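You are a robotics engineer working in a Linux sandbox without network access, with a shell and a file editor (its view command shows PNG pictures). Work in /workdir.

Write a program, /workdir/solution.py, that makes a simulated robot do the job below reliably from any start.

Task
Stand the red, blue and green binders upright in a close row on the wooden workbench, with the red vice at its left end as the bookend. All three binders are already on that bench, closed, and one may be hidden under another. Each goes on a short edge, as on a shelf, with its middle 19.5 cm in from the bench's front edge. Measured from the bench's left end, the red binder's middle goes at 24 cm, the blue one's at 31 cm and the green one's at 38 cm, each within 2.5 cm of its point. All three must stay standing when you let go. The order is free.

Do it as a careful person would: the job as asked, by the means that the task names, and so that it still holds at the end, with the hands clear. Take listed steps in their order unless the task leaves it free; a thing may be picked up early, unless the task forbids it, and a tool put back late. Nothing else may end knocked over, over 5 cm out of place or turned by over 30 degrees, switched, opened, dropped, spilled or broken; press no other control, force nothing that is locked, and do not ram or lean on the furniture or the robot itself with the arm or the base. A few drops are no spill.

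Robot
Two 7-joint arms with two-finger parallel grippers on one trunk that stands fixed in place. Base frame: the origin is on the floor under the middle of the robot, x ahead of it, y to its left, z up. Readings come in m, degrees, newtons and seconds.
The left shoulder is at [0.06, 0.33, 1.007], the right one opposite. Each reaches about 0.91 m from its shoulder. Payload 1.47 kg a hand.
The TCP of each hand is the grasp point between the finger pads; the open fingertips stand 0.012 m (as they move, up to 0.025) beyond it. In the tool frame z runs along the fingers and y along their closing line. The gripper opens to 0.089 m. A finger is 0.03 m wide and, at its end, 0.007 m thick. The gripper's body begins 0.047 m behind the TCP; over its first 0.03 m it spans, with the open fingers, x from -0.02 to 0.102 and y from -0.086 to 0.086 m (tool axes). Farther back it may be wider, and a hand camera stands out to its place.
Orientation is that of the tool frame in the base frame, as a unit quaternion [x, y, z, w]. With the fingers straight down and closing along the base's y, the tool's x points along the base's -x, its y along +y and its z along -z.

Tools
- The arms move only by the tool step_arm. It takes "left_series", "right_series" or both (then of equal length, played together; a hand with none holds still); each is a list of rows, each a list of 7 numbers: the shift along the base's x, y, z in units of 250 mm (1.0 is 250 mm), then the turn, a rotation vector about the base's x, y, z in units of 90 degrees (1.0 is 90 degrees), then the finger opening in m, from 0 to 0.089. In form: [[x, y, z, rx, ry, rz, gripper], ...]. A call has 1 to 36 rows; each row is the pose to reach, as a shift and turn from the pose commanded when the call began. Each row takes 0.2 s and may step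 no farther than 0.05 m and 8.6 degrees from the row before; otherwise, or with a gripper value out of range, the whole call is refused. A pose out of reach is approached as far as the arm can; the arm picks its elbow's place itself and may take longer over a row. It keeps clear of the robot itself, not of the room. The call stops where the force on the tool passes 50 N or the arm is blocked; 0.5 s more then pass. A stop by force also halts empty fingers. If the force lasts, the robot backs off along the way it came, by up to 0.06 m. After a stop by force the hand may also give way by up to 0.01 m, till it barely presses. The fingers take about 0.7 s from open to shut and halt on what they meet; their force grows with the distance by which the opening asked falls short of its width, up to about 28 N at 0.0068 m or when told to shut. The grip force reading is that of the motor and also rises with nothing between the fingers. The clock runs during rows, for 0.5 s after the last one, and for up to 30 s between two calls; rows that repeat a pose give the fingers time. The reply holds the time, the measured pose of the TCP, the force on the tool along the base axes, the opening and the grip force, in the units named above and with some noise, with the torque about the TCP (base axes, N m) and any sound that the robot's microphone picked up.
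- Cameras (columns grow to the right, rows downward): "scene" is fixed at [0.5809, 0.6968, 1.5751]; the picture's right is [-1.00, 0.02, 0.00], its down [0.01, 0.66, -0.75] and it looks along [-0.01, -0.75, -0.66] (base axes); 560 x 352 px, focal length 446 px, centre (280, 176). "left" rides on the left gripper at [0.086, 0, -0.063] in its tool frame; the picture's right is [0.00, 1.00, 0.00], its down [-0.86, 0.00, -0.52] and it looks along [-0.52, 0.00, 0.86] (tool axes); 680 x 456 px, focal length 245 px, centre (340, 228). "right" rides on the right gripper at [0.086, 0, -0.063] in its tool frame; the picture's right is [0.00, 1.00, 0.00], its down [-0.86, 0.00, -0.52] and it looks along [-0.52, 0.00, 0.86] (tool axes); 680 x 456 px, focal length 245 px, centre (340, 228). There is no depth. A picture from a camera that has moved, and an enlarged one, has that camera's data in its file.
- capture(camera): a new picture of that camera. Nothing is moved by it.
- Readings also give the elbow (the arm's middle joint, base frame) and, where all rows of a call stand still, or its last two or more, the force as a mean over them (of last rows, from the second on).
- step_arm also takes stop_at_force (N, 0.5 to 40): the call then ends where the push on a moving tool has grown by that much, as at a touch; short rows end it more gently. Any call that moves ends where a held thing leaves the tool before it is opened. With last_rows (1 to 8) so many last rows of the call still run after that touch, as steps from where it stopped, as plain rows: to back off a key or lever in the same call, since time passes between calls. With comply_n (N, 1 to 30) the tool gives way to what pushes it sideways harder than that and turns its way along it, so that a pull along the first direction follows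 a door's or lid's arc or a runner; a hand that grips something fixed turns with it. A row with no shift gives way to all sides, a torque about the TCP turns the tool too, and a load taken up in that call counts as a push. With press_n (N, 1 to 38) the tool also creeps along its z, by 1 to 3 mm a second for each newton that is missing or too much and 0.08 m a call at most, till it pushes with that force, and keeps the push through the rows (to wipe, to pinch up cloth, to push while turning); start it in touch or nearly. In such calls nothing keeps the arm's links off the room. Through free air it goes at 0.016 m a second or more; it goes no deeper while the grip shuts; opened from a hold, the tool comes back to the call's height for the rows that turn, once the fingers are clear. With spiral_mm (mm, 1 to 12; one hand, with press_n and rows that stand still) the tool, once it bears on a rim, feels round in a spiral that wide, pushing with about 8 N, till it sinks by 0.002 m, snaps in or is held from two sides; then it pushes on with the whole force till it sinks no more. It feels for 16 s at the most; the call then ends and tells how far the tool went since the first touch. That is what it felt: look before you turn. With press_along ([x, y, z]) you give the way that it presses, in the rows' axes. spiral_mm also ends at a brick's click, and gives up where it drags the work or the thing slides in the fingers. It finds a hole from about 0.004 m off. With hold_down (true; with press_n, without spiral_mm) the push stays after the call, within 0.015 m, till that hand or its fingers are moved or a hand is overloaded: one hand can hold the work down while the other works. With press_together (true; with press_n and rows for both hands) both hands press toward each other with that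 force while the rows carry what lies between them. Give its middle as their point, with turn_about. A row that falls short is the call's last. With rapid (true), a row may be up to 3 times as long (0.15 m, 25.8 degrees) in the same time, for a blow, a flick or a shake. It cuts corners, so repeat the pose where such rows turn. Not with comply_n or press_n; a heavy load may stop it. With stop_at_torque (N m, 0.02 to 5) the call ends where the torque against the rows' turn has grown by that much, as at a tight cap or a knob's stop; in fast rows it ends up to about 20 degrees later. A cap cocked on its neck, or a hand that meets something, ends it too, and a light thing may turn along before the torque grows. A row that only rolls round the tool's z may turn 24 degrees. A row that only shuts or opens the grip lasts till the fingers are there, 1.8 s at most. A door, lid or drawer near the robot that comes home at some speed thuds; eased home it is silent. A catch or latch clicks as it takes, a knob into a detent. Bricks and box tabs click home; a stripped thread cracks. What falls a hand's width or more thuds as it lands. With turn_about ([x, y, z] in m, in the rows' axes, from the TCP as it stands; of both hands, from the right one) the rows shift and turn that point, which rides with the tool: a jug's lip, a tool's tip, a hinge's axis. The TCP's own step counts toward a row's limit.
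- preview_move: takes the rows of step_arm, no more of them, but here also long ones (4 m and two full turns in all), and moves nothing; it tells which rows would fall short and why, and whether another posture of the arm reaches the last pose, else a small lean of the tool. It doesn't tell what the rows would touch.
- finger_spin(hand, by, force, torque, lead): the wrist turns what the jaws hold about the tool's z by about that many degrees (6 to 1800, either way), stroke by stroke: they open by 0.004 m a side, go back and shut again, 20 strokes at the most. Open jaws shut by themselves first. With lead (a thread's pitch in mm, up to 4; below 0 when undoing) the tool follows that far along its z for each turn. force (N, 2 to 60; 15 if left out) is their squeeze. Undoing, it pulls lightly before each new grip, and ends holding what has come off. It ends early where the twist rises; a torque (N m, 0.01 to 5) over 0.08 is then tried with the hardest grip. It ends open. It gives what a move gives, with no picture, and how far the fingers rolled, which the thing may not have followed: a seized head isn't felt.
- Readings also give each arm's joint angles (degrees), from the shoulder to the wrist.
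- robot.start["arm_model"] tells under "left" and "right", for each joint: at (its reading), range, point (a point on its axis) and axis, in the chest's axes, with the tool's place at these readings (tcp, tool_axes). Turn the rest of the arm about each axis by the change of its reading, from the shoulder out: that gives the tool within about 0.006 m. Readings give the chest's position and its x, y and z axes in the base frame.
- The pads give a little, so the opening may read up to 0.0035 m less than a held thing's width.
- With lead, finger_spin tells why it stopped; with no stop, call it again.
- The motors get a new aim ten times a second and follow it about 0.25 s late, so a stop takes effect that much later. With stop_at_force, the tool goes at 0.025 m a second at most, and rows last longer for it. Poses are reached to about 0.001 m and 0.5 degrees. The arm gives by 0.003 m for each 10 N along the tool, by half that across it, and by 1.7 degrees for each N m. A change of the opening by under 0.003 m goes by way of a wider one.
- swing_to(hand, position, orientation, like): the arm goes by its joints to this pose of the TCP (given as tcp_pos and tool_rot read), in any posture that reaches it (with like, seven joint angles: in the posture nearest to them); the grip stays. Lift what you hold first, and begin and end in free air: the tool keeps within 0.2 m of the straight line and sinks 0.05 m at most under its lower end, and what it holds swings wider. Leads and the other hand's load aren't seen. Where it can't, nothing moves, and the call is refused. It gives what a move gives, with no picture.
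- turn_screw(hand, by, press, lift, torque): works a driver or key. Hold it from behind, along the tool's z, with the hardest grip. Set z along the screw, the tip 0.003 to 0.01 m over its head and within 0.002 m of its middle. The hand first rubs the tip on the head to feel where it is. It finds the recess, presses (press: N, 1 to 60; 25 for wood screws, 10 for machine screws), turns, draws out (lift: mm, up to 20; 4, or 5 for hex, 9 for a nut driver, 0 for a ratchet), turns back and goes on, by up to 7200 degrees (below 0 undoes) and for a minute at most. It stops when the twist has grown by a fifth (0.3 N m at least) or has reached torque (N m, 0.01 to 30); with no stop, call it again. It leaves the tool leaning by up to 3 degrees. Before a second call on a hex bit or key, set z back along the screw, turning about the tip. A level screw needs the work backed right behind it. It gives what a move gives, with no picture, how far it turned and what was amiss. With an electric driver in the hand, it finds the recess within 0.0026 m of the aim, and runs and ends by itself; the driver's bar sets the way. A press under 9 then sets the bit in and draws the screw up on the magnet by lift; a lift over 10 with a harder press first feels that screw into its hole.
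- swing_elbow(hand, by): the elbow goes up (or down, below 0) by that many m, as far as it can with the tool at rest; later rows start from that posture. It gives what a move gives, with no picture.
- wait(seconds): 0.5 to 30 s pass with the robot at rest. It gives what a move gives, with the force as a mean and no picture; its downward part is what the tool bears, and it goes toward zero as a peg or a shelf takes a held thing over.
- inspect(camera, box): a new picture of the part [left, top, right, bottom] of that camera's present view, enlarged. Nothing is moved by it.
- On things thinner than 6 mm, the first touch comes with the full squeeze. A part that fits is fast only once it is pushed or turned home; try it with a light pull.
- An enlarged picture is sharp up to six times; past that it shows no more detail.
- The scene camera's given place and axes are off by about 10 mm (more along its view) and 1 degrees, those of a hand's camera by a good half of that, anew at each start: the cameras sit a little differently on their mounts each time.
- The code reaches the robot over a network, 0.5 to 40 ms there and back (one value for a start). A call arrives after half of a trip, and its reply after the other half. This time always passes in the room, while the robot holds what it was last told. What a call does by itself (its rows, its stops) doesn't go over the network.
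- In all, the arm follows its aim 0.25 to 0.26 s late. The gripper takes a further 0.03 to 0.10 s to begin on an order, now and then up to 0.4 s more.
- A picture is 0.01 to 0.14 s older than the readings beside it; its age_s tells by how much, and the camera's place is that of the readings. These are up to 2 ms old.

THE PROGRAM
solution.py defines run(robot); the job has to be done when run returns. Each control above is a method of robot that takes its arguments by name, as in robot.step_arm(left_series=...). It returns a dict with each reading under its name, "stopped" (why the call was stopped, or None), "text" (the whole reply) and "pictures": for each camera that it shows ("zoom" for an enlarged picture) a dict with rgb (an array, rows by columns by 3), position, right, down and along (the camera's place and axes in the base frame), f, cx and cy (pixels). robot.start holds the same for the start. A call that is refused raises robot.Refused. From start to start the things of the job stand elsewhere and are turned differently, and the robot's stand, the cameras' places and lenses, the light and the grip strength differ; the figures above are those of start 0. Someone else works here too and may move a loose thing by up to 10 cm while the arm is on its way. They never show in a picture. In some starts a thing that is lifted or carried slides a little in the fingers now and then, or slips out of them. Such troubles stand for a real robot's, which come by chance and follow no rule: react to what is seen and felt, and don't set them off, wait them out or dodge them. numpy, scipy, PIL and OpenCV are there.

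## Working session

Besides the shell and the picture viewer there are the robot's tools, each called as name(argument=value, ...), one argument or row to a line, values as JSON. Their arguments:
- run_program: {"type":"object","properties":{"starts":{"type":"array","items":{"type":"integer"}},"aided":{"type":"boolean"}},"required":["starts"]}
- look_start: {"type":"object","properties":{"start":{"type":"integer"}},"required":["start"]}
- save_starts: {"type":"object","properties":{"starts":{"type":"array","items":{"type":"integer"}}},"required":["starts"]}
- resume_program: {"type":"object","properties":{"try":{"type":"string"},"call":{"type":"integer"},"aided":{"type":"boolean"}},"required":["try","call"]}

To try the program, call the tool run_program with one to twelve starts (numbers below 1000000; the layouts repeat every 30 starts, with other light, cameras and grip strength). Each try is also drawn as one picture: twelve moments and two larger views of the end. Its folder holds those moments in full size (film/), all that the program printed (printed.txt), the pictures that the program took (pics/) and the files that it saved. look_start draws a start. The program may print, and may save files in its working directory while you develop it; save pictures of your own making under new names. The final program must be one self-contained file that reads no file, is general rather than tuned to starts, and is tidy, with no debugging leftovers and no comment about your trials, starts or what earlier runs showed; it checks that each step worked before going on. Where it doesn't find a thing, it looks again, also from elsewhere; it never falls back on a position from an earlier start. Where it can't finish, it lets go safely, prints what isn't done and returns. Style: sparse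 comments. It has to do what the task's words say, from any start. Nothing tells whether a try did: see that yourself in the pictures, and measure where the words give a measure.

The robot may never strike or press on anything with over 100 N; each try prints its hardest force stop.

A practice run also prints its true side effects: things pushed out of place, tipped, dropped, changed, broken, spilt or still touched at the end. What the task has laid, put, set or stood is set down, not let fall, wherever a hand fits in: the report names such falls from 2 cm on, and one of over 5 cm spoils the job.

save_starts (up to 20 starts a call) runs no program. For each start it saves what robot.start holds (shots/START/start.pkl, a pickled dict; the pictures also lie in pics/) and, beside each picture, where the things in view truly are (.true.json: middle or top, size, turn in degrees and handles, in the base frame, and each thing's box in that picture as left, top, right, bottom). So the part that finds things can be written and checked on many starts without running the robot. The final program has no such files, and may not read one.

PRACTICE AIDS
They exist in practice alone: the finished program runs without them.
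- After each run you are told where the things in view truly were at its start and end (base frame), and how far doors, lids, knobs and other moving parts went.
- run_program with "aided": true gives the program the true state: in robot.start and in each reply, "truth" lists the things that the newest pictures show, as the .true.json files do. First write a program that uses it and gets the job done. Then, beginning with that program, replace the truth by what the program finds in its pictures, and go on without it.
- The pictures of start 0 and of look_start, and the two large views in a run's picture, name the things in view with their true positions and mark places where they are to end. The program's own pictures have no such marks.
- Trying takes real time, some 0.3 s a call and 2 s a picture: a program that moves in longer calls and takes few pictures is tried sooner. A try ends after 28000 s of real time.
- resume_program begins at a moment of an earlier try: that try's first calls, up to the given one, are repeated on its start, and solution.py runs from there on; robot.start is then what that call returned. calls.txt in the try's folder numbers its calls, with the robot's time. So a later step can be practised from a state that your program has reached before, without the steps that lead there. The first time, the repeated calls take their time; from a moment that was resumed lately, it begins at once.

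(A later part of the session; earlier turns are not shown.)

View /workdir/pics/sheet0.png

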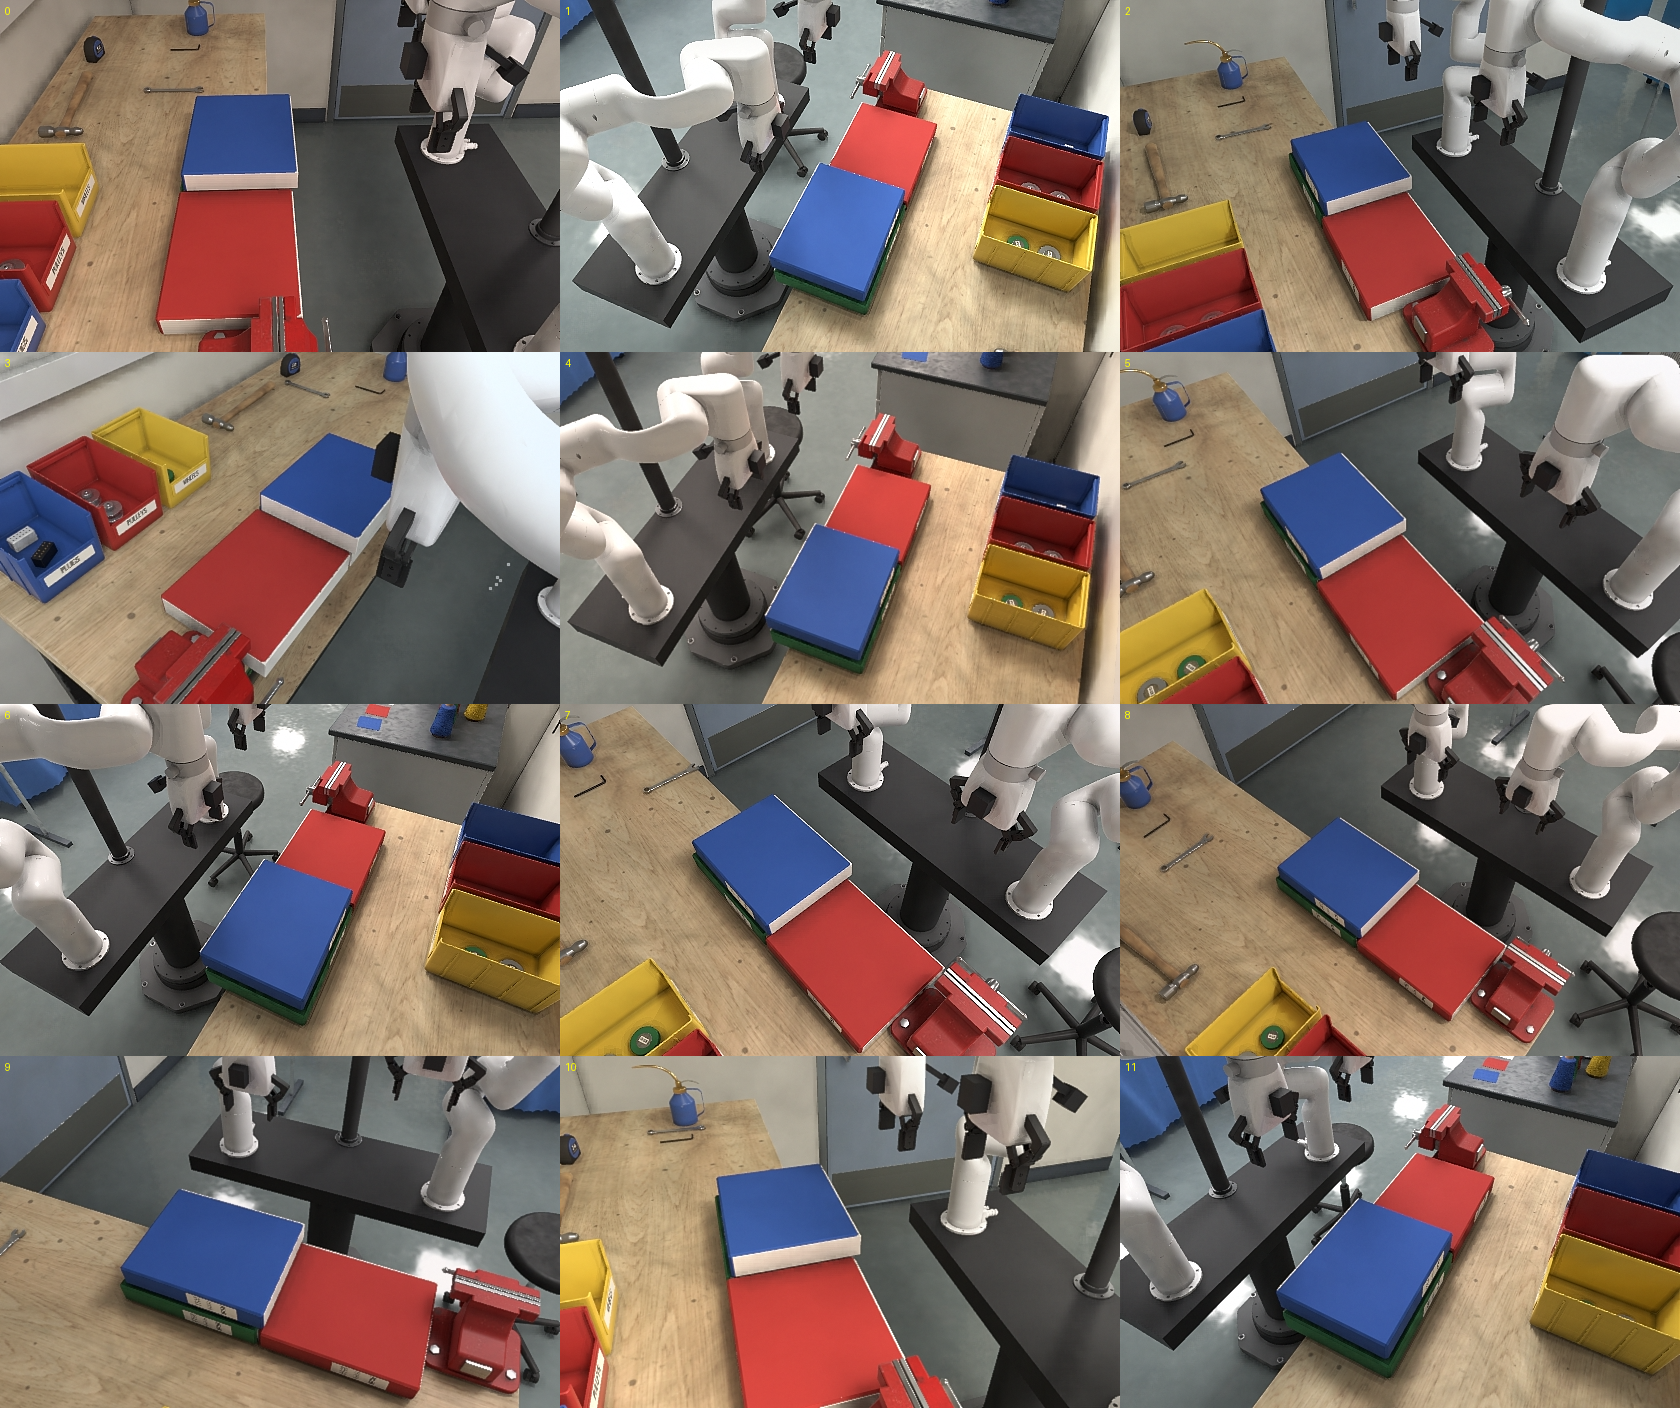

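View /workdir/pics/sheet1.png

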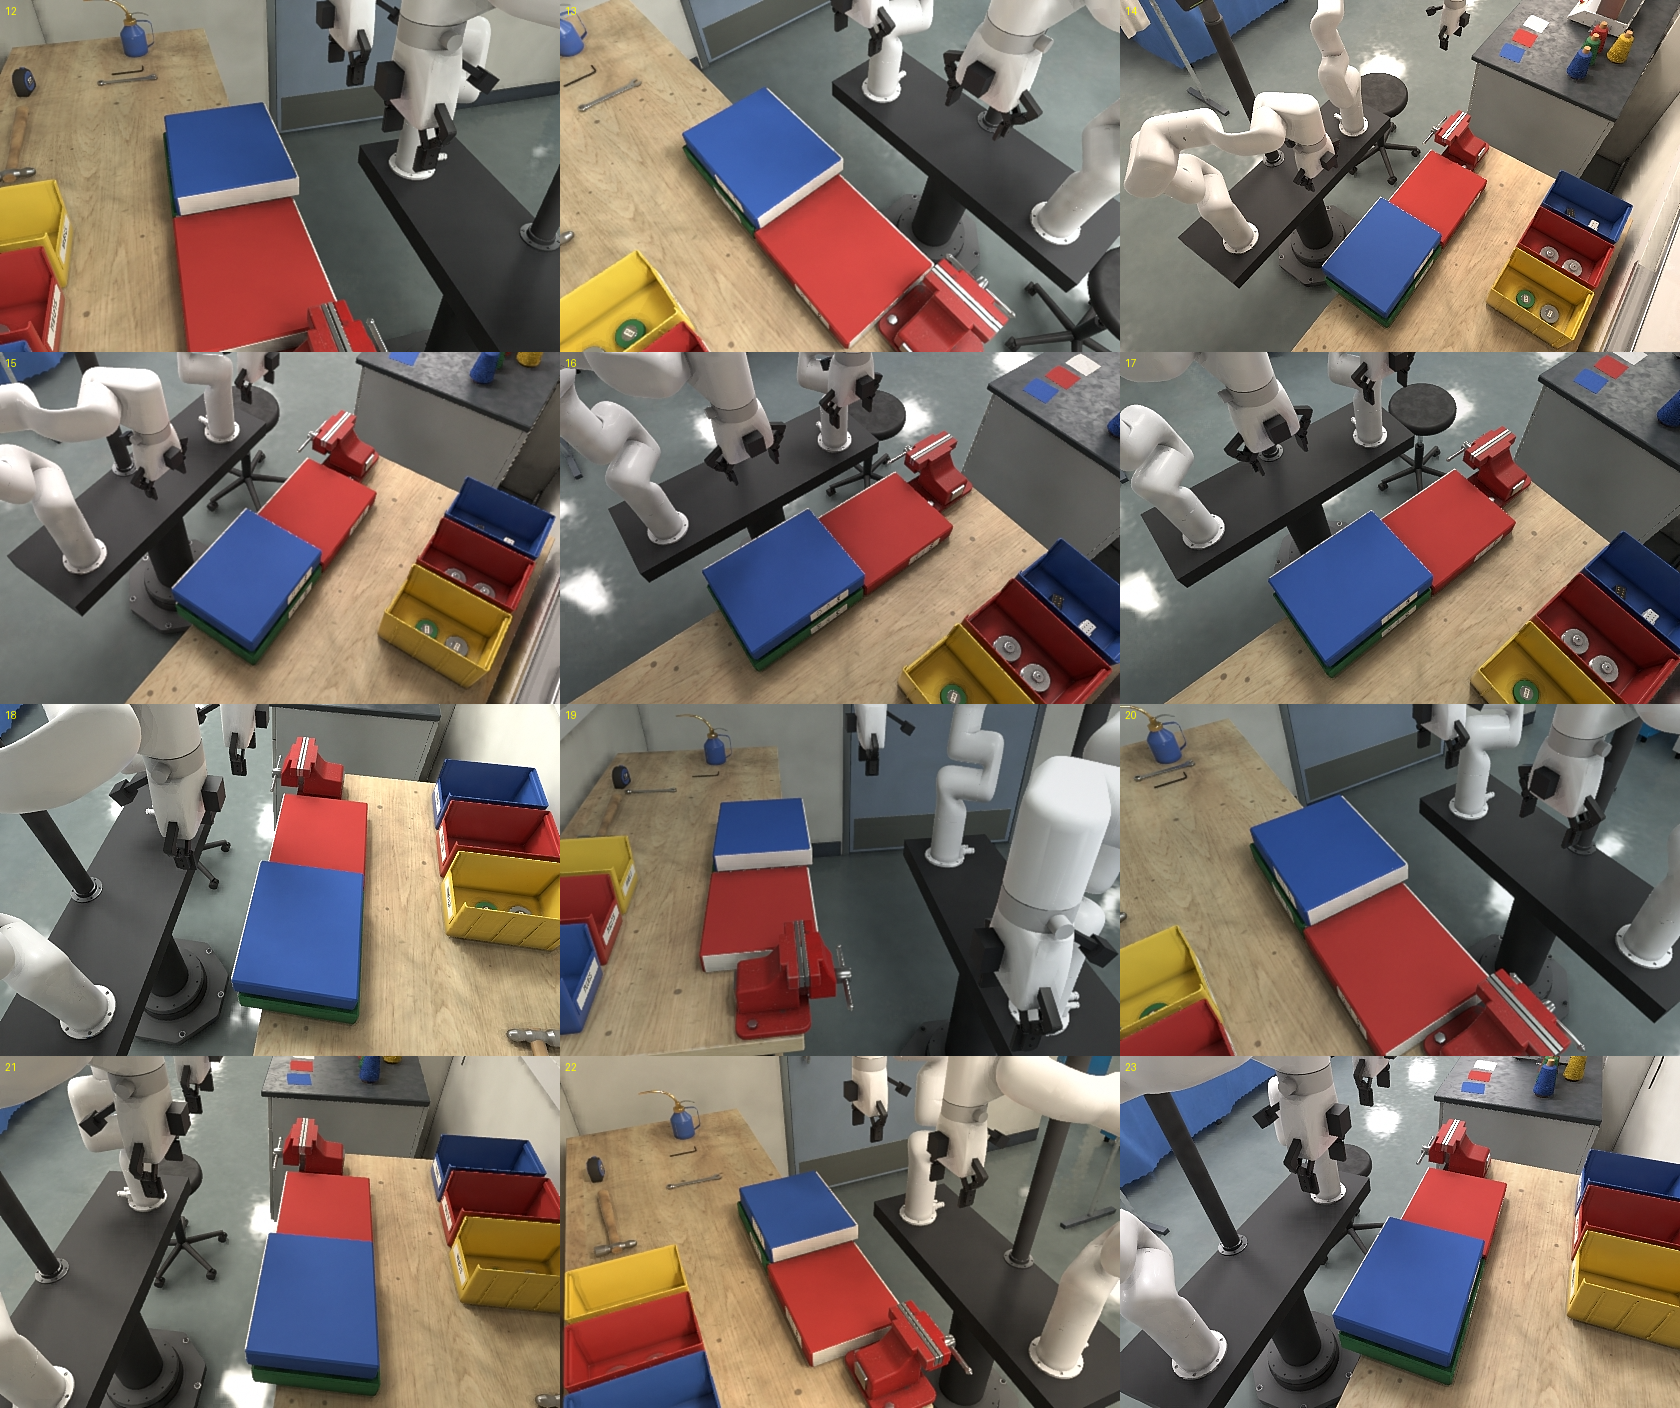

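```bash
cd /workdir; mkdir -p dev; cat > dev/kin.py <<'E'
import pickle,numpy as np
from scipy.spatial.transform import Rotation as Rot
class Arm:
    def __init__(s,m,chest):
        s.at=np.radians(m['at']); s.rng=np.radians(m['range']); s.p=np.array(m['point'])+chest
        s.a=np.array(m['axis']); s.a/=np.linalg.norm(s.a,axis=1)[:,None]
        s.tcp=np.array(m['tcp'])+chest; s.R=np.array(m['tool_axes']).T
    def fk(s,q):
        R=np.eye(3); t=np.zeros(3); P=[];A=[]
        for i in range(7):
            P.append(R@s.p[i]+t); A.append(R@s.a[i])
            r=Rot.from_rotvec(s.a[i]*(q[i]-s.at[i])).as_matrix()
            t=t+R@(s.p[i]-r@s.p[i]); R=R@r
        return R@s.tcp+t,R@s.R,np.array(P),np.array(A)
    def ik(s,pos,R,q,n=60):
        q=np.array(q,float)
        for _ in range(n):
            p,r,P,A=s.fk(q)
            e=np.r_[pos-p,0.3*Rot.from_matrix(R@r.T).as_rotvec()]
            if np.linalg.norm(e)<1e-4: return q
            J=np.vstack([np.cross(A,p-P).T,0.3*A.T])
            dq=J.T@np.linalg.solve(J@J.T+1e-4*np.eye(6),e)
            dq*=min(1,0.3/np.abs(dq).max())
            q=np.clip(q+dq,s.rng[:,0],s.rng[:,1])
        return None
st=pickle.load(open('/workdir/shots/0/start.pkl','rb'))
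arms={h:Arm(st['arm_model'][h],np.array(st['chest position'])) for h in('left','right')}
def frame(z,x):
    z=np.array(z,float);z/=np.linalg.norm(z);x=np.array(x,float);x-=z*(x@z);x/=np.linalg.norm(x)
    return np.c_[x,np.cross(z,x),z]
E
cat > dev/k1.py <<'E'
from kin import *
np.set_printoptions(precision=2,suppress=True,linewidth=200)
for h in arms:
    p,R,P,A=arms[h].fk(np.zeros(7)); print(h,p,R,P,A,sep='\n')
rng=np.random.default_rng(0)
for h in arms:
  a=arms[h]
  for name,pos,R in [('red',(0.51,0.13,0.925),frame((1,0,0),(0,1,0))),('green',(0.51,-0.165,0.925),frame((1,0,0),(0,1,0))),('place',(0.64,0.14,1.045),frame((1,0,0),(0,0,1)))]:
    print(h,name)
    sols=[]
    for k in range(60):
        q=a.ik(np.array(pos),R,rng.uniform(a.rng[:,0],a.rng[:,1])*0.8)
        if q is not None:
            P=a.fk(q)[2]
            if P[3,2]>1.15: sols.append((np.degrees(q).round(),P[3]))
    for q,e in sorted(sols,key=lambda t:-t[1][2])[:8]: print('  ',q,e)
E
cd dev; python3 k1.py; python3 - <<'E'
import pickle,numpy as np
from PIL import Image
im=Image.new('RGB',(680*2,456*3))
for i,s in enumerate([1,14,25]):
    st=pickle.load(open(f'/workdir/shots/{s}/start.pkl','rb'))
    im.paste(Image.fromarray(st['pictures']['right']['rgb']),(0,456*i))
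    im.paste(Image.fromarray(st['pictures']['left']['rgb']),(680,456*i))
    print(st['left_joint angles'],st['right_joint angles'],st['left_tool_rot'])
im.save('/workdir/pics/hands.png')
E
```

```text
left
[-0.04  0.33  1.89]
[[-1.  0.  0.]
 [-0. -1.  0.]
 [ 0.  0.  1.]]
[[ 0.06  0.33  1.01]
 [ 0.06  0.33  1.01]
 [ 0.06  0.33  1.3 ]
 [ 0.11  0.33  1.3 ]
 [ 0.03  0.33  1.64]
 [ 0.03  0.33  1.64]
 [-0.04  0.33  1.74]]
[[ 0.  0. -1.]
 [ 0.  1.  0.]
 [ 0.  0. -1.]
 [ 0.  1. -0.]
 [-0. -0. -1.]
 [ 0.  1. -0.]
 [-0. -0. -1.]]
right
[-0.04 -0.33  1.89]
[[-1.  0. -0.]
 [-0. -1.  0.]
 [-0.  0.  1.]]
[[ 0.06 -0.33  1.01]
 [ 0.06 -0.33  1.01]
 [ 0.06 -0.33  1.3 ]
 [ 0.11 -0.33  1.3 ]
 [ 0.04 -0.33  1.64]
 [ 0.04 -0.33  1.64]
 [-0.04 -0.33  1.74]]
[[ 0.  0.  1.]
 [-0.  1.  0.]
 [ 0.  0.  1.]
 [-0.  1.  0.]
 [-0. -0.  1.]
 [-0.  1.  0.]
 [-0.  0.  1.]]
left red
   [  37.    6.    5.  154. -137.   75. -104.] [0.12 0.28 1.29]
   [  21.    6.   20.  154. -137.   76. -105.] [0.13 0.28 1.29]
   [  84.    8.  -41.  153. -135.   72. -101.] [0.1  0.26 1.29]
   [ 123.   39.  -79.  150. -129.   48.  -81.] [-0.    0.14  1.23]
   [ -57.  -39.  101.  150. -129.   48.  -80.] [-0.    0.14  1.23]
   [ 124.   41.  -79.  150. -129.   47.  -79.] [-0.01  0.14  1.22]
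   [-130.  -40.  174.  144.   45.  -91.   96.] [0.21 0.16 1.2 ]
   [-103.  -46.  148.  147.   50.  -77.  110.] [0.14 0.1  1.18]
left green
   [  73.   38.   -8.  104. -106.   71. -125.] [0.13 0.12 1.21]
   [  40.   42.   32.  105. -122.   90. -132.] [0.22 0.16 1.19]
left place
   [-159.   -3. -175.  131. -146.   50.  156.] [0.12 0.3  1.3 ]
   [-159.   -3. -175.  131. -146.   50.  156.] [0.12 0.3  1.3 ]
   [  67.    4.  -42.  130. -145.   48.  158.] [0.12 0.29 1.3 ]
   [ 105.   32.  -86.  127. -147.   33. -175.] [0.07 0.16 1.25]
   [ -58.   35.   89.  134. -152.   67.  129.] [0.19 0.44 1.25]
   [ 37.  26.  -5. 129.  35. -68. -12.] [0.2  0.23 1.25]
   [-152.  -26. -175.  128.   35.  -70.  -16.] [0.21 0.24 1.25]
   [ 17.  27.  17. 128.  34. -72. -21.] [0.23 0.26 1.24]
right red
   [  64.   33.   -0.  111. -111.   75.   58.] [ 0.15 -0.15  1.22]
   [-120.  -33. -175.  112. -113.   77.   57.] [ 0.16 -0.15  1.22]
   [  47.   35.   20.  112. -118.   83.   54.] [ 0.19 -0.17  1.22]
   [  44.   35.   23.  112. -119.   85.   54.] [ 0.2  -0.17  1.22]
   [  13.   56.   61.  115. -142.  106.   39.] [ 0.3  -0.23  1.15]
right green
   [  44.    3.   -8.  158. -142.   74.   79.] [ 0.11 -0.29  1.3 ]
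   [ -14.    4.   50.  158. -143.   77.   76.] [ 0.12 -0.3   1.3 ]
   [  98.    6.  -60.  158. -140.   71.   82.] [ 0.1  -0.27  1.3 ]
   [ 100.    7.  -63.  157. -140.   71.   82.] [ 0.1  -0.27  1.3 ]
   [ 102.    7.  -65.  157. -140.   71.   83.] [ 0.09 -0.26  1.3 ]
   [ -71.  -10.  109.  157. -139.   69.   85.] [ 0.09 -0.25  1.29]
   [ 135.  -14. -101.  159. -147.   82.   69.] [ 0.15 -0.35  1.29]
   [ -54.   31.   83.  161. -156.   90.   56.] [ 0.19 -0.42  1.26]
right place
   [-133.  -33. -175.   91. -116.   61.  130.] [ 0.19 -0.18  1.22]
   [  40.   34.   15.   92. -120.   64.  129.] [ 0.21 -0.19  1.22]
   [  65.   35.  -19.   91. -108.   52.  134.] [ 0.16 -0.15  1.22]
   [   9.   49.   60.   95. -140.   82.  116.] [ 0.29 -0.25  1.18]
   [   5.   55.   67.   95. -146.   86.  112.] [ 0.31 -0.26  1.16]
[67.6, -29.2, -25.7, 102.5, -12.6, 103.9, -138.3] [62.6, -21.6, -22.6, 103.5, -8.2, 96.5, -139.5] [-0.001, 1.0, 0.0, 0.0]
[-26.6, -14.1, -16.4, 102.9, -4.0, 90.7, 137.4] [61.7, -19.1, -21.8, 99.6, -7.0, 98.2, -140.0] [0.0, 1.0, 0.0, 0.0]
[84.6, -34.2, -44.0, 104.2, -23.5, 100.9, -138.7] [68.9, -30.0, -27.5, 113.7, -13.4, 93.3, -136.2] [0.0, 1.0, 0.0, 0.0]
```

View /workdir/pics/hands.png

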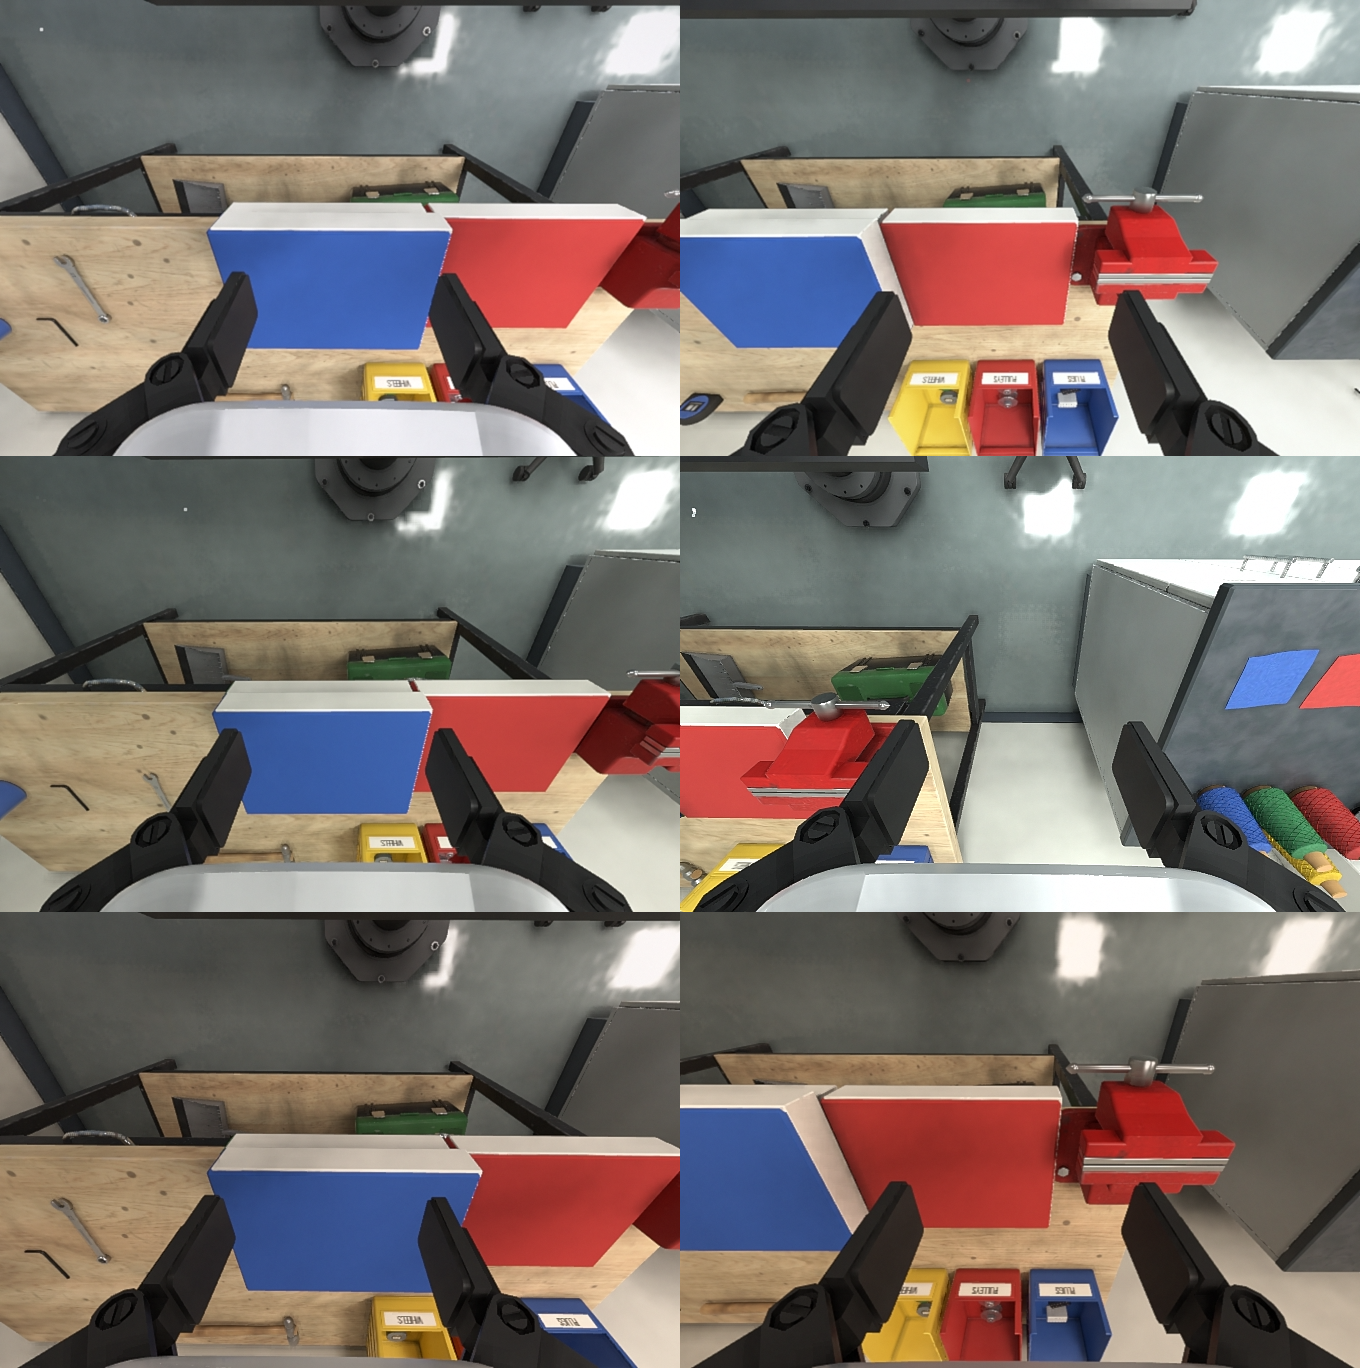

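```bash
cd /workdir; cat > dev/lib0.py <<'E'
import numpy as np
from scipy.spatial.transform import Rotation as Rot
np.set_printoptions(precision=4,suppress=True,linewidth=200)
def frame(z,x):
    z=np.array(z,float);z/=np.linalg.norm(z);x=np.array(x,float);x-=z*(x@z);x/=np.linalg.norm(x)
    return np.c_[x,np.cross(z,x),z]
def rot(axis,deg):
    return Rot.from_rotvec(np.radians(deg)*np.array(axis,float)).as_matrix()
DOWN=frame((0,0,-1),(-1,0,0))
class Bot:
    def __init__(s,robot):
        s.r=robot; s.last=robot.start; s.grip={'left':0.089,'right':0.089}
    def pose(s,h):
        return np.array(s.last[h+'_tcp_pos']),Rot.from_quat(s.last[h+'_tool_rot']).as_matrix()
    def show(s,h,tag=''):
        l=s.last; p,R=s.pose(h)
        print(tag,h,'t',l['t'],'p',p,'z',R[:,2],'x',R[:,0],'F',l[h+'_ft_force'],'M',l[h+'_moment'],'w',l[h+'_grip_width'],l[h+'_gripper_force'],'q',l[h+'_joint angles'],l['stopped'],list(l.get('pictures',{})))
    def truth(s):
        for t in s.last.get('truth',[]):
            if 'binder' in t['name']: print('    ',t)
    def move(s,h,way,grip=None,step=0.03,turn=6,hold=0,tag='',**kw):
        p0,R0=s.pose(h)
        if grip is not None: s.grip[h]=grip
        pts=[];p,R=p0,R0
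        for p1,R1 in way:
            p1=p if p1 is None else np.array(p1,float); R1=R if R1 is None else R1
            rv=Rot.from_matrix(R1@R.T).as_rotvec()
            n=max(1,int(np.ceil(max(np.linalg.norm(p1-p)/step,np.degrees(np.linalg.norm(rv))/turn))))
            for k in range(1,n+1): pts.append((p+(p1-p)*k/n,Rot.from_rotvec(rv*k/n).as_matrix()@R))
            p,R=p1,R1
        pts+=[pts[-1]]*hold
        while pts:
            part,pts=pts[:28],pts[28:]
            rows=[[*((a-p0)/0.25),*(Rot.from_matrix(b@R0.T).as_rotvec()/(np.pi/2)),s.grip[h]] for a,b in part]
            s.last=s.r.step_arm(**{h+'_series':[[float(v) for v in r] for r in rows]},**kw)
            p0,R0=part[-1]
            if s.last['stopped']: break
        s.show(h,tag)
        return s.last
    def swing(s,h,p,R,like=None):
        kw={} if like is None else {'like':like}
        s.last=s.r.swing_to(hand=h,position=[float(v) for v in p],orientation=[float(v) for v in Rot.from_matrix(R).as_quat()],**kw)
        s.show(h,'swing')
    def wait(s,h,t=1):
        s.last=s.r.wait(seconds=t); s.show(h,'wait')
    def cap(s,c):
        r=s.r.capture(camera=c)
        for t in r.get('truth',[]):
            if 'binder' in t['name']: print('    ',t)
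        return r
E
cat > dev/e1.py <<'E'
def run(robot):
    b=Bot(robot)
    tr=robot.start['truth']
    bench=[t for t in tr if 'bench' in t['name']][0]['top']
    X0=bench[0]-0.325; Y0=bench[1]+0.75
    b.move('left',[((0.45,0.55,1.25),DOWN),((0.55,0.5,1.3),frame((0.1,-0.9,-0.4),(0,0,1))@rot((0,0,1),90))],step=0.045,turn=8)
    print(b.last['text'])
    FL=frame((1,0,0),(0,1,0)); UP=frame((1,0,0),(0,0,1))
    y=Y0-0.32
    b.swing('right',(X0-0.13,y,1.1),FL,like=[47,35,20,112,-118,83,54])
    b.move('right',[((X0-0.10,y,0.925),FL)])
    b.cap('right');b.cap('left');b.cap('scene')
    b.move('right',[((X0-0.025,y,0.925),FL)],stop_at_force=5)
    b.move('right',[(None,None)],grip=0.0,hold=3)
    b.wait('right')
    b.cap('right');b.cap('left');b.cap('scene')
    b.move('right',[((X0-0.025,y,0.96),FL)],step=0.01)
    b.wait('right')
    b.cap('right');b.cap('left');b.cap('scene')
    for a in (30,60,90):
        r=np.radians(a)
        b.move('right',[((X0-0.025,y,0.9+0.145*np.sin(r)+0.025*np.cos(r)+0.04),rot((1,0,0),a)@FL)],step=0.01,turn=4)
        b.wait('right')
        b.cap('left')
    b.wait('right',3)
    b.cap('right');b.cap('left');b.cap('scene')
E
cat dev/lib0.py dev/e1.py > solution.py
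```

```text
(no output)
```

run_program(
  starts=[0],
  aided=true,
)

```text
start 0: the program ran to its end; ended at 35 s after 30 calls; force stops 0; side effects: binder s5 is still touched; picture: runs/004_start0/film.png
truly, at the start (base frame, m): report binder middle [0.65, 0.18, 0.925], turned 26.0 degrees; fitting bench top top [0.905, -0.25, 0.9], turned -90.0 degrees; report binder middle [0.64, -0.105, 0.975], turned 50.0 degrees; report binder middle [0.65, -0.115, 0.925], turned 20.0 degrees; vice screw bar middle [0.5, 0.41, 0.946], turned to -0.0 degrees (shut 0.0, open 200.0); vice jaw middle [0.574, 0.41, 0.97], slid to -0.0 (shut 0.0, open 0.08)
truly, at the end (base frame, m): report binder middle [0.647, 0.18, 1.067], turned 90.0 degrees; fitting bench top top [0.905, -0.25, 0.9], turned -90.0 degrees; report binder middle [0.64, -0.105, 0.975], turned -19.0 degrees; report binder middle [0.65, -0.115, 0.925], turned -4.0 degrees; vice jaw middle [0.574, 0.41, 0.97], slid to -0.0 (shut 0.0, open 0.08); vice screw bar middle [0.5, 0.41, 0.946], turned to -0.0 degrees (shut 0.0, open 200.0); left fitting bench drawer middle [0.778, 0.079, 0.778], slid to 0.0 (shut 0.0, open 0.415)
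truly, parts that move: vice screw bar turns from 0 (shut) to 200 (open) degrees: -0 at the start, -0 to -0 on the way, -0 at the end; vice jaw slides from 0 (shut) to 80 (open) mm: -0 at the start, -0 to -0 on the way, -0 at the end; left fitting bench drawer slides from 0 (shut) to 415 (open) mm: 0 at the start, 0 to 0 on the way, 0 at the end
   {'name': 'report binder', 'centre': [0.65, -0.115, 0.925], 'size': [0.05, 0.23, 0.29], 'yaw': -4.0, 'tilt': 90, 'foot_top_z': [0.9, 0.95]}
 right t 29.3 p [0.5558 0.1798 1.0849] z [ 1.     -0.0028  0.0028] x [-0.0028  0.0057  1.    ] F [-0.7, -0.8, -6.8] M [-0.06, 0.51, -0.01] w 0.05 28.6 q [39.6, 29.7, 27.6, 95.3, -115.1, 75.2, 122.1] None []
wait right t 30.9 p [0.5558 0.1799 1.085 ] z [ 1.     -0.0028  0.0028] x [-0.0028  0.0057  1.    ] F [1.2, -0.1, -6.8] M [0.03, 0.54, -0.04] w 0.05 28.1 q [39.6, 29.7, 27.6, 95.3, -115.1, 75.1, 122.1] None []
     {'name': 'report binder', 'centre': [0.647, 0.18, 1.067], 'size': [0.05, 0.23, 0.29], 'yaw': 90.0, 'tilt': 13, 'foot_top_z': [0.9, 1.235]}
     {'name': 'report binder', 'centre': [0.64, -0.105, 0.975], 'size': [0.05, 0.23, 0.29], 'yaw': -19.0, 'tilt': 90, 'foot_top_z': [0.95, 1.0]}
     {'name': 'report binder', 'centre': [0.65, -0.115, 0.925], 'size': [0.05, 0.23, 0.29], 'yaw': -4.0, 'tilt': 90, 'foot_top_z': [0.9, 0.95]}
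wait right t 34.5 p [0.5558 0.1799 1.085 ] z [ 1.     -0.0028  0.0028] x [-0.0028  0.0057  1.    ] F [0.3, -0.1, -6.7] M [-0.02, 0.55, -0.04] w 0.05 27.8 q [39.6, 29.7, 27.6, 95.3, -115.1, 75.1, 122.1] None []
     {'name': 'report binder', 'centre': [0.647, 0.18, 1.067], 'size': [0.05, 0.23, 0.29], 'yaw': 90.0, 'tilt': 13, 'foot_top_z': [0.9, 1.235]}
     {'name': 'report binder', 'centre': [0.64, -0.105, 0.975], 'size': [0.05, 0.23, 0.29], 'yaw': -19.0, 'tilt': 90, 'foot_top_z': [0.95, 1.0]}
     {'name': 'report binder', 'centre': [0.65, -0.115, 0.925], 'size': [0.05, 0.23, 0.29], 'yaw': -4.0, 'tilt': 90, 'foot_top_z': [0.9, 0.95]}
     {'name': 'report binder', 'centre': [0.647, 0.18, 1.067], 'size': [0.05, 0.23, 0.29], 'yaw': 90.0, 'tilt': 13, 'foot_top_z': [0.9, 1.235]}
     {'name': 'report binder', 'centre': [0.64, -0.105, 0.975], 'size': [0.05, 0.23, 0.29], 'yaw': -19.0, 'tilt': 90, 'foot_top_z': [0.95, 1.0]}
     {'name': 'report binder', 'centre': [0.65, -0.115, 0.925], 'size': [0.05, 0.23, 0.29], 'yaw': -4.0, 'tilt': 90, 'foot_top_z': [0.9, 0.95]}
     {'name': 'report binder', 'centre': [0.647, 0.18, 1.067], 'size': [0.05, 0.23, 0.29], 'yaw': 90.0, 'tilt': 13, 'foot_top_z': [0.9, 1.235]}
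     {'name': 'report binder', 'centre': [0.64, -0.105, 0.975], 'size': [0.05, 0.23, 0.29], 'yaw': -19.0, 'tilt': 90, 'foot_top_z': [0.95, 1.0]}
     {'name': 'report binder', 'centre': [0.65, -0.115, 0.925], 'size': [0.05, 0.23, 0.29], 'yaw': -4.0, 'tilt': 90, 'foot_top_z': [0.9, 0.95]}
```

```bash
cd /workdir/runs/004_start0; grep -v "0.975\]\|-0.115, 0.925" printed.txt | cut -c1-260; ls pics film; cat calls.txt | cut -c1-150 | head -40
```

```text
 left t 3.7 p [0.4671 0.541  1.2591] z [ 0.0157 -0.1988 -0.9799] x [-0.9997 -0.0193 -0.0121] F [0.5, -1.0, -0.3] M [0.02, 0.03, 0.02] w 0.0888 0.0 q [126.7, -50.9, -40.1, 30.9, -88.5, 148.0, -175.3] None []
t: 3.7
left_tcp_pos: [0.4671, 0.541, 1.2591]
left_tool_rot: [-0.009, 0.995, -0.1, 0.007]
left_ft_force: [0.5, -1.0, -0.3]
left_moment: [0.02, 0.03, 0.02]
left_grip_width: 0.0888
left_gripper_force: 0.0
left_joint angles: [126.7, -50.9, -40.1, 30.9, -88.5, 148.0, -175.3]
left_elbow: [0.2102, 0.4734, 1.2247]
left hand out of reach, approached as far as the arm can: row 11 (row 11: joint 7 at its end (1 is at the shoulder); short by 0.006 m and 3.0 degrees)
right_tcp_pos: [0.3127, -0.07, 1.2342]
right_tool_rot: [0.0, 1.0, 0.0, 0.0]
right_ft_force: [0.5, -0.4, 0.5]
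right_moment: [-0.04, 0.03, -0.02]
right_grip_width: 0.0889
right_gripper_force: 0.0
right_joint angles: [41.1, -13.4, 3.6, 85.9, 0.9, 107.5, -135.1]
right_elbow: [0.0464, -0.3384, 1.3016]
left joints allow a turn about the tool's z of: [0.0, -360.0]
chest position: [0.0, -0.0, 1.0071]
chest axes: [[1.0, 0.0, 0.0], [0.0, 1.0, 0.0], [0.0, 0.0, 1.0]]
swing right t 7.8 p [0.4499 0.1801 1.0994] z [ 1.    -0.002  0.   ] x [ 0.002  1.    -0.006] F [0.2, 0.4, -0.8] M [-0.01, -0.02, -0.01] w 0.0889 0.1 q [50.5, 20.0, 25.5, 105.6, -105.5, 82.0, 33.4] None []
 right t 9.5 p [0.4792 0.1803 0.9253] z [ 1.    -0.002  0.004] x [0.002 1.    0.006] F [0.0, 0.7, 0.2] M [-0.01, 0.01, -0.05] w 0.0889 0.0 q [53.0, 39.9, 20.4, 104.1, -114.4, 87.0, 50.7] None []
     {'name': 'report binder', 'centre': [0.65, 0.18, 0.925], 'size': [0.05, 0.23, 0.29], 'yaw': 26.0, 'tilt': 90, 'foot_top_z': [0.9, 0.95]}
     {'name': 'report binder', 'centre': [0.65, 0.18, 0.925], 'size': [0.05, 0.23, 0.29], 'yaw': 26.0, 'tilt': 90, 'foot_top_z': [0.9, 0.95]}
     {'name': 'report binder', 'centre': [0.65, 0.18, 0.925], 'size': [0.05, 0.23, 0.29], 'yaw': 26.0, 'tilt': 90, 'foot_top_z': [0.9, 0.95]}
 right t 13.2 p [0.5568 0.1797 0.9257] z [ 1.     0.004 -0.006] x [-0.004  1.     0.002] F [0.5, -0.1, 0.9] M [-0.01, 0.05, -0.03] w 0.0889 0.1 q [48.4, 43.8, 16.9, 95.8, -119.3, 78.5, 48.3] None []
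 right t 15.0 p [0.5566 0.1799 0.9252] z [ 1.     0.004 -0.004] x [-0.004  1.     0.   ] F [0.1, -1.3, 0.0] M [0.08, -0.52, 0.09] w 0.05 28.0 q [48.5, 43.9, 16.9, 95.8, -119.3, 78.5, 48.3] None []
wait right t 16.5 p [0.5566 0.1799 0.9252] z [ 1.     0.004 -0.004] x [-0.004  1.     0.   ] F [0.9, -0.1, 0.4] M [-0.11, 0.63, 0.14] w 0.05 27.9 q [48.5, 43.9, 16.9, 95.8, -119.3, 78.5, 48.3] None []
     {'name': 'report binder', 'centre': [0.65, 0.18, 0.925], 'size': [0.05, 0.23, 0.29], 'yaw': 33.0, 'tilt': 90, 'foot_top_z': [0.9, 0.95]}
     {'name': 'report binder', 'centre': [0.65, 0.18, 0.925], 'size': [0.05, 0.23, 0.29], 'yaw': 70.0, 'tilt': 90, 'foot_top_z': [0.9, 0.95]}
     {'name': 'report binder', 'centre': [0.65, 0.18, 0.925], 'size': [0.05, 0.23, 0.29], 'yaw': 30.0, 'tilt': 90, 'foot_top_z': [0.9, 0.95]}
 right t 18.0 p [0.5545 0.1801 0.9577] z [ 0.9998  0.0002 -0.022 ] x [0.0002 0.9999 0.014 ] F [0.3, 0.1, -12.7] M [0.61, 0.68, 0.12] w 0.05 28.3 q [46.4, 39.9, 19.5, 96.9, -117.8, 77.5, 45.6] None []
wait right t 19.6 p [0.5545 0.1799 0.9589] z [ 1.     0.001 -0.001] x [-0.001  1.     0.001] F [0.7, 0.0, -12.0] M [0.6, 0.69, 0.15] w 0.05 27.9 q [46.9, 40.2, 19.1, 96.9, -118.6, 78.3, 45.4] None []
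     {'name': 'report binder', 'centre': [0.648, 0.181, 0.958], 'size': [0.05, 0.23, 0.29], 'yaw': 155.0, 'tilt': 90, 'foot_top_z': [0.931, 0.985]}
     {'name': 'report binder', 'centre': [0.641, -0.108, 0.992], 'size': [0.05, 0.23, 0.29], 'yaw': 90.0, 'tilt': 83, 'foot_top_z': [0.95, 1.034]}
     {'name': 'report binder', 'centre': [0.648, 0.181, 0.958], 'size': [0.05, 0.23, 0.29], 'yaw': 155.0, 'tilt': 90, 'foot_top_z': [0.931, 0.985]}
     {'name': 'report binder', 'centre': [0.641, -0.108, 0.992], 'size': [0.05, 0.23, 0.29], 'yaw': 90.0, 'tilt': 83, 'foot_top_z': [0.95, 1.034]}
     {'name': 'report binder', 'centre': [0.648, 0.181, 0.958], 'size': [0.05, 0.23, 0.29], 'yaw': 156.0, 'tilt': 90, 'foot_top_z': [0.931, 0.985]}
     {'name': 'report binder', 'centre': [0.641, -0.108, 0.992], 'size': [0.05, 0.23, 0.29], 'yaw': 90.0, 'tilt': 83, 'foot_top_z': [0.95, 1.033]}
 right t 21.9 p [0.5553 0.1796 1.0329] z [ 1.     -0.0055 -0.0066] x [0.008  0.8774 0.4797] F [0.1, 0.2, -9.1] M [-0.01, 0.7, 0.02] w 0.05 27.7 q [43.5, 33.1, 22.8, 96.7, -115.6, 75.8, 66.6] None []
wait right t 23.4 p [0.5552 0.1804 1.0342] z [ 1.     -0.0051 -0.0003] x [0.0046 0.8706 0.4921] F [-0.6, -0.1, -7.5] M [-0.01, 0.76, -0.04] w 0.05 28.4 q [43.7, 33.3, 22.7, 96.5, -116.0, 76.1, 67.5] None []
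     {'name': 'report binder', 'centre': [0.649, 0.181, 1.034], 'size': [0.05, 0.23, 0.29], 'yaw': 91.0, 'tilt': 60, 'foot_top_z': [0.94, 1.128]}
 right t 25.6 p [0.555  0.1785 1.0786] z [1.     0.0046 0.0061] x [-0.0076  0.4973  0.8676] F [0.0, 0.3, -8.6] M [0.0, 0.73, -0.02] w 0.05 28.3 q [40.9, 29.3, 25.6, 96.4, -115.2, 74.3, 94.1] None []
wait right t 27.1 p [0.554  0.1792 1.0787] z [1.     0.0048 0.0017] x [-0.0038  0.491   0.8711] F [0.3, 0.1, -8.5] M [0.0, 0.67, -0.02] w 0.05 27.6 q [40.9, 29.1, 25.7, 96.4, -114.9, 74.1, 94.4] None []
     {'name': 'report binder', 'centre': [0.647, 0.18, 1.078], 'size': [0.05, 0.23, 0.29], 'yaw': 91.0, 'tilt': 29, 'foot_top_z': [0.938, 1.218]}
 right t 29.3 p [0.5558 0.1798 1.0849] z [ 1.     -0.0028  0.0028] x [-0.0028  0.0057  1.    ] F [-0.7, -0.8, -6.8] M [-0.06, 0.51, -0.01] w 0.05 28.6 q [39.6, 29.7, 27.6, 95.3, -115.1, 75.2, 122.1] None []
wait right t 30.9 p [0.5558 0.1799 1.085 ] z [ 1.     -0.0028  0.0028] x [-0.0028  0.0057  1.    ] F [1.2, -0.1, -6.8] M [0.03, 0.54, -0.04] w 0.05 28.1 q [39.6, 29.7, 27.6, 95.3, -115.1, 75.1, 122.1] None []
     {'name': 'report binder', 'centre': [0.647, 0.18, 1.067], 'size': [0.05, 0.23, 0.29], 'yaw': 90.0, 'tilt': 13, 'foot_top_z': [0.9, 1.235]}
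wait right t 34.5 p [0.5558 0.1799 1.085 ] z [ 1.     -0.0028  0.0028] x [-0.0028  0.0057  1.    ] F [0.3, -0.1, -6.7] M [-0.02, 0.55, -0.04] w 0.05 27.8 q [39.6, 29.7, 27.6, 95.3, -115.1, 75.1, 122.1] None []
     {'name': 'report binder', 'centre': [0.647, 0.18, 1.067], 'size': [0.05, 0.23, 0.29], 'yaw': 90.0, 'tilt': 13, 'foot_top_z': [0.9, 1.235]}
     {'name': 'report binder', 'centre': [0.647, 0.18, 1.067], 'size': [0.05, 0.23, 0.29], 'yaw': 90.0, 'tilt': 13, 'foot_top_z': [0.9, 1.235]}
     {'name': 'report binder', 'centre': [0.647, 0.18, 1.067], 'size': [0.05, 0.23, 0.29], 'yaw': 90.0, 'tilt': 13, 'foot_top_z': [0.9, 1.235]}
film:
00_0s.png
01_8s.png
02_10s.png
03_10s.png
04_15s.png
05_17s.png
06_20s.png
07_26s.png
08_31s.png
09_31s.png
10_35s.png
11_35s.png

pics:
000_left.json
000_left.png
000_right.json
000_right.png
000_scene.json
000_scene.png
005_right.json
005_right.png
006_left.json
006_left.png
007_scene.json
007_scene.png
012_right.json
012_right.png
013_left.json
013_left.png
014_scene.json
014_scene.png
017_right.json
017_right.png
018_left.json
018_left.png
019_scene.json
019_scene.png
022_left.json
022_left.png
026_left.json
026_left.png
030_left.json
030_left.png
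032_right.json
032_right.png
033_left.json
033_left.png
034_scene.json
034_scene.png
1 3.7 s step_arm
2 7.8 s swing_to
3 9.5 s step_arm
4 9.5 s capture
5 9.6 s capture
6 9.7 s capture
7 13.2 s step_arm
8 15.0 s step_arm
9 16.5 s wait
10 16.6 s capture
11 16.6 s capture
12 16.7 s capture
13 18.0 s step_arm
14 19.6 s wait
15 19.6 s capture
16 19.6 s capture
17 19.7 s capture
18 21.9 s step_arm
19 23.4 s wait
20 23.4 s capture
21 25.6 s step_arm
22 27.1 s wait
23 27.2 s capture
24 29.3 s step_arm
25 30.9 s wait
26 30.9 s capture
27 34.5 s wait
28 34.5 s capture
29 34.5 s capture
30 34.6 s capture
```

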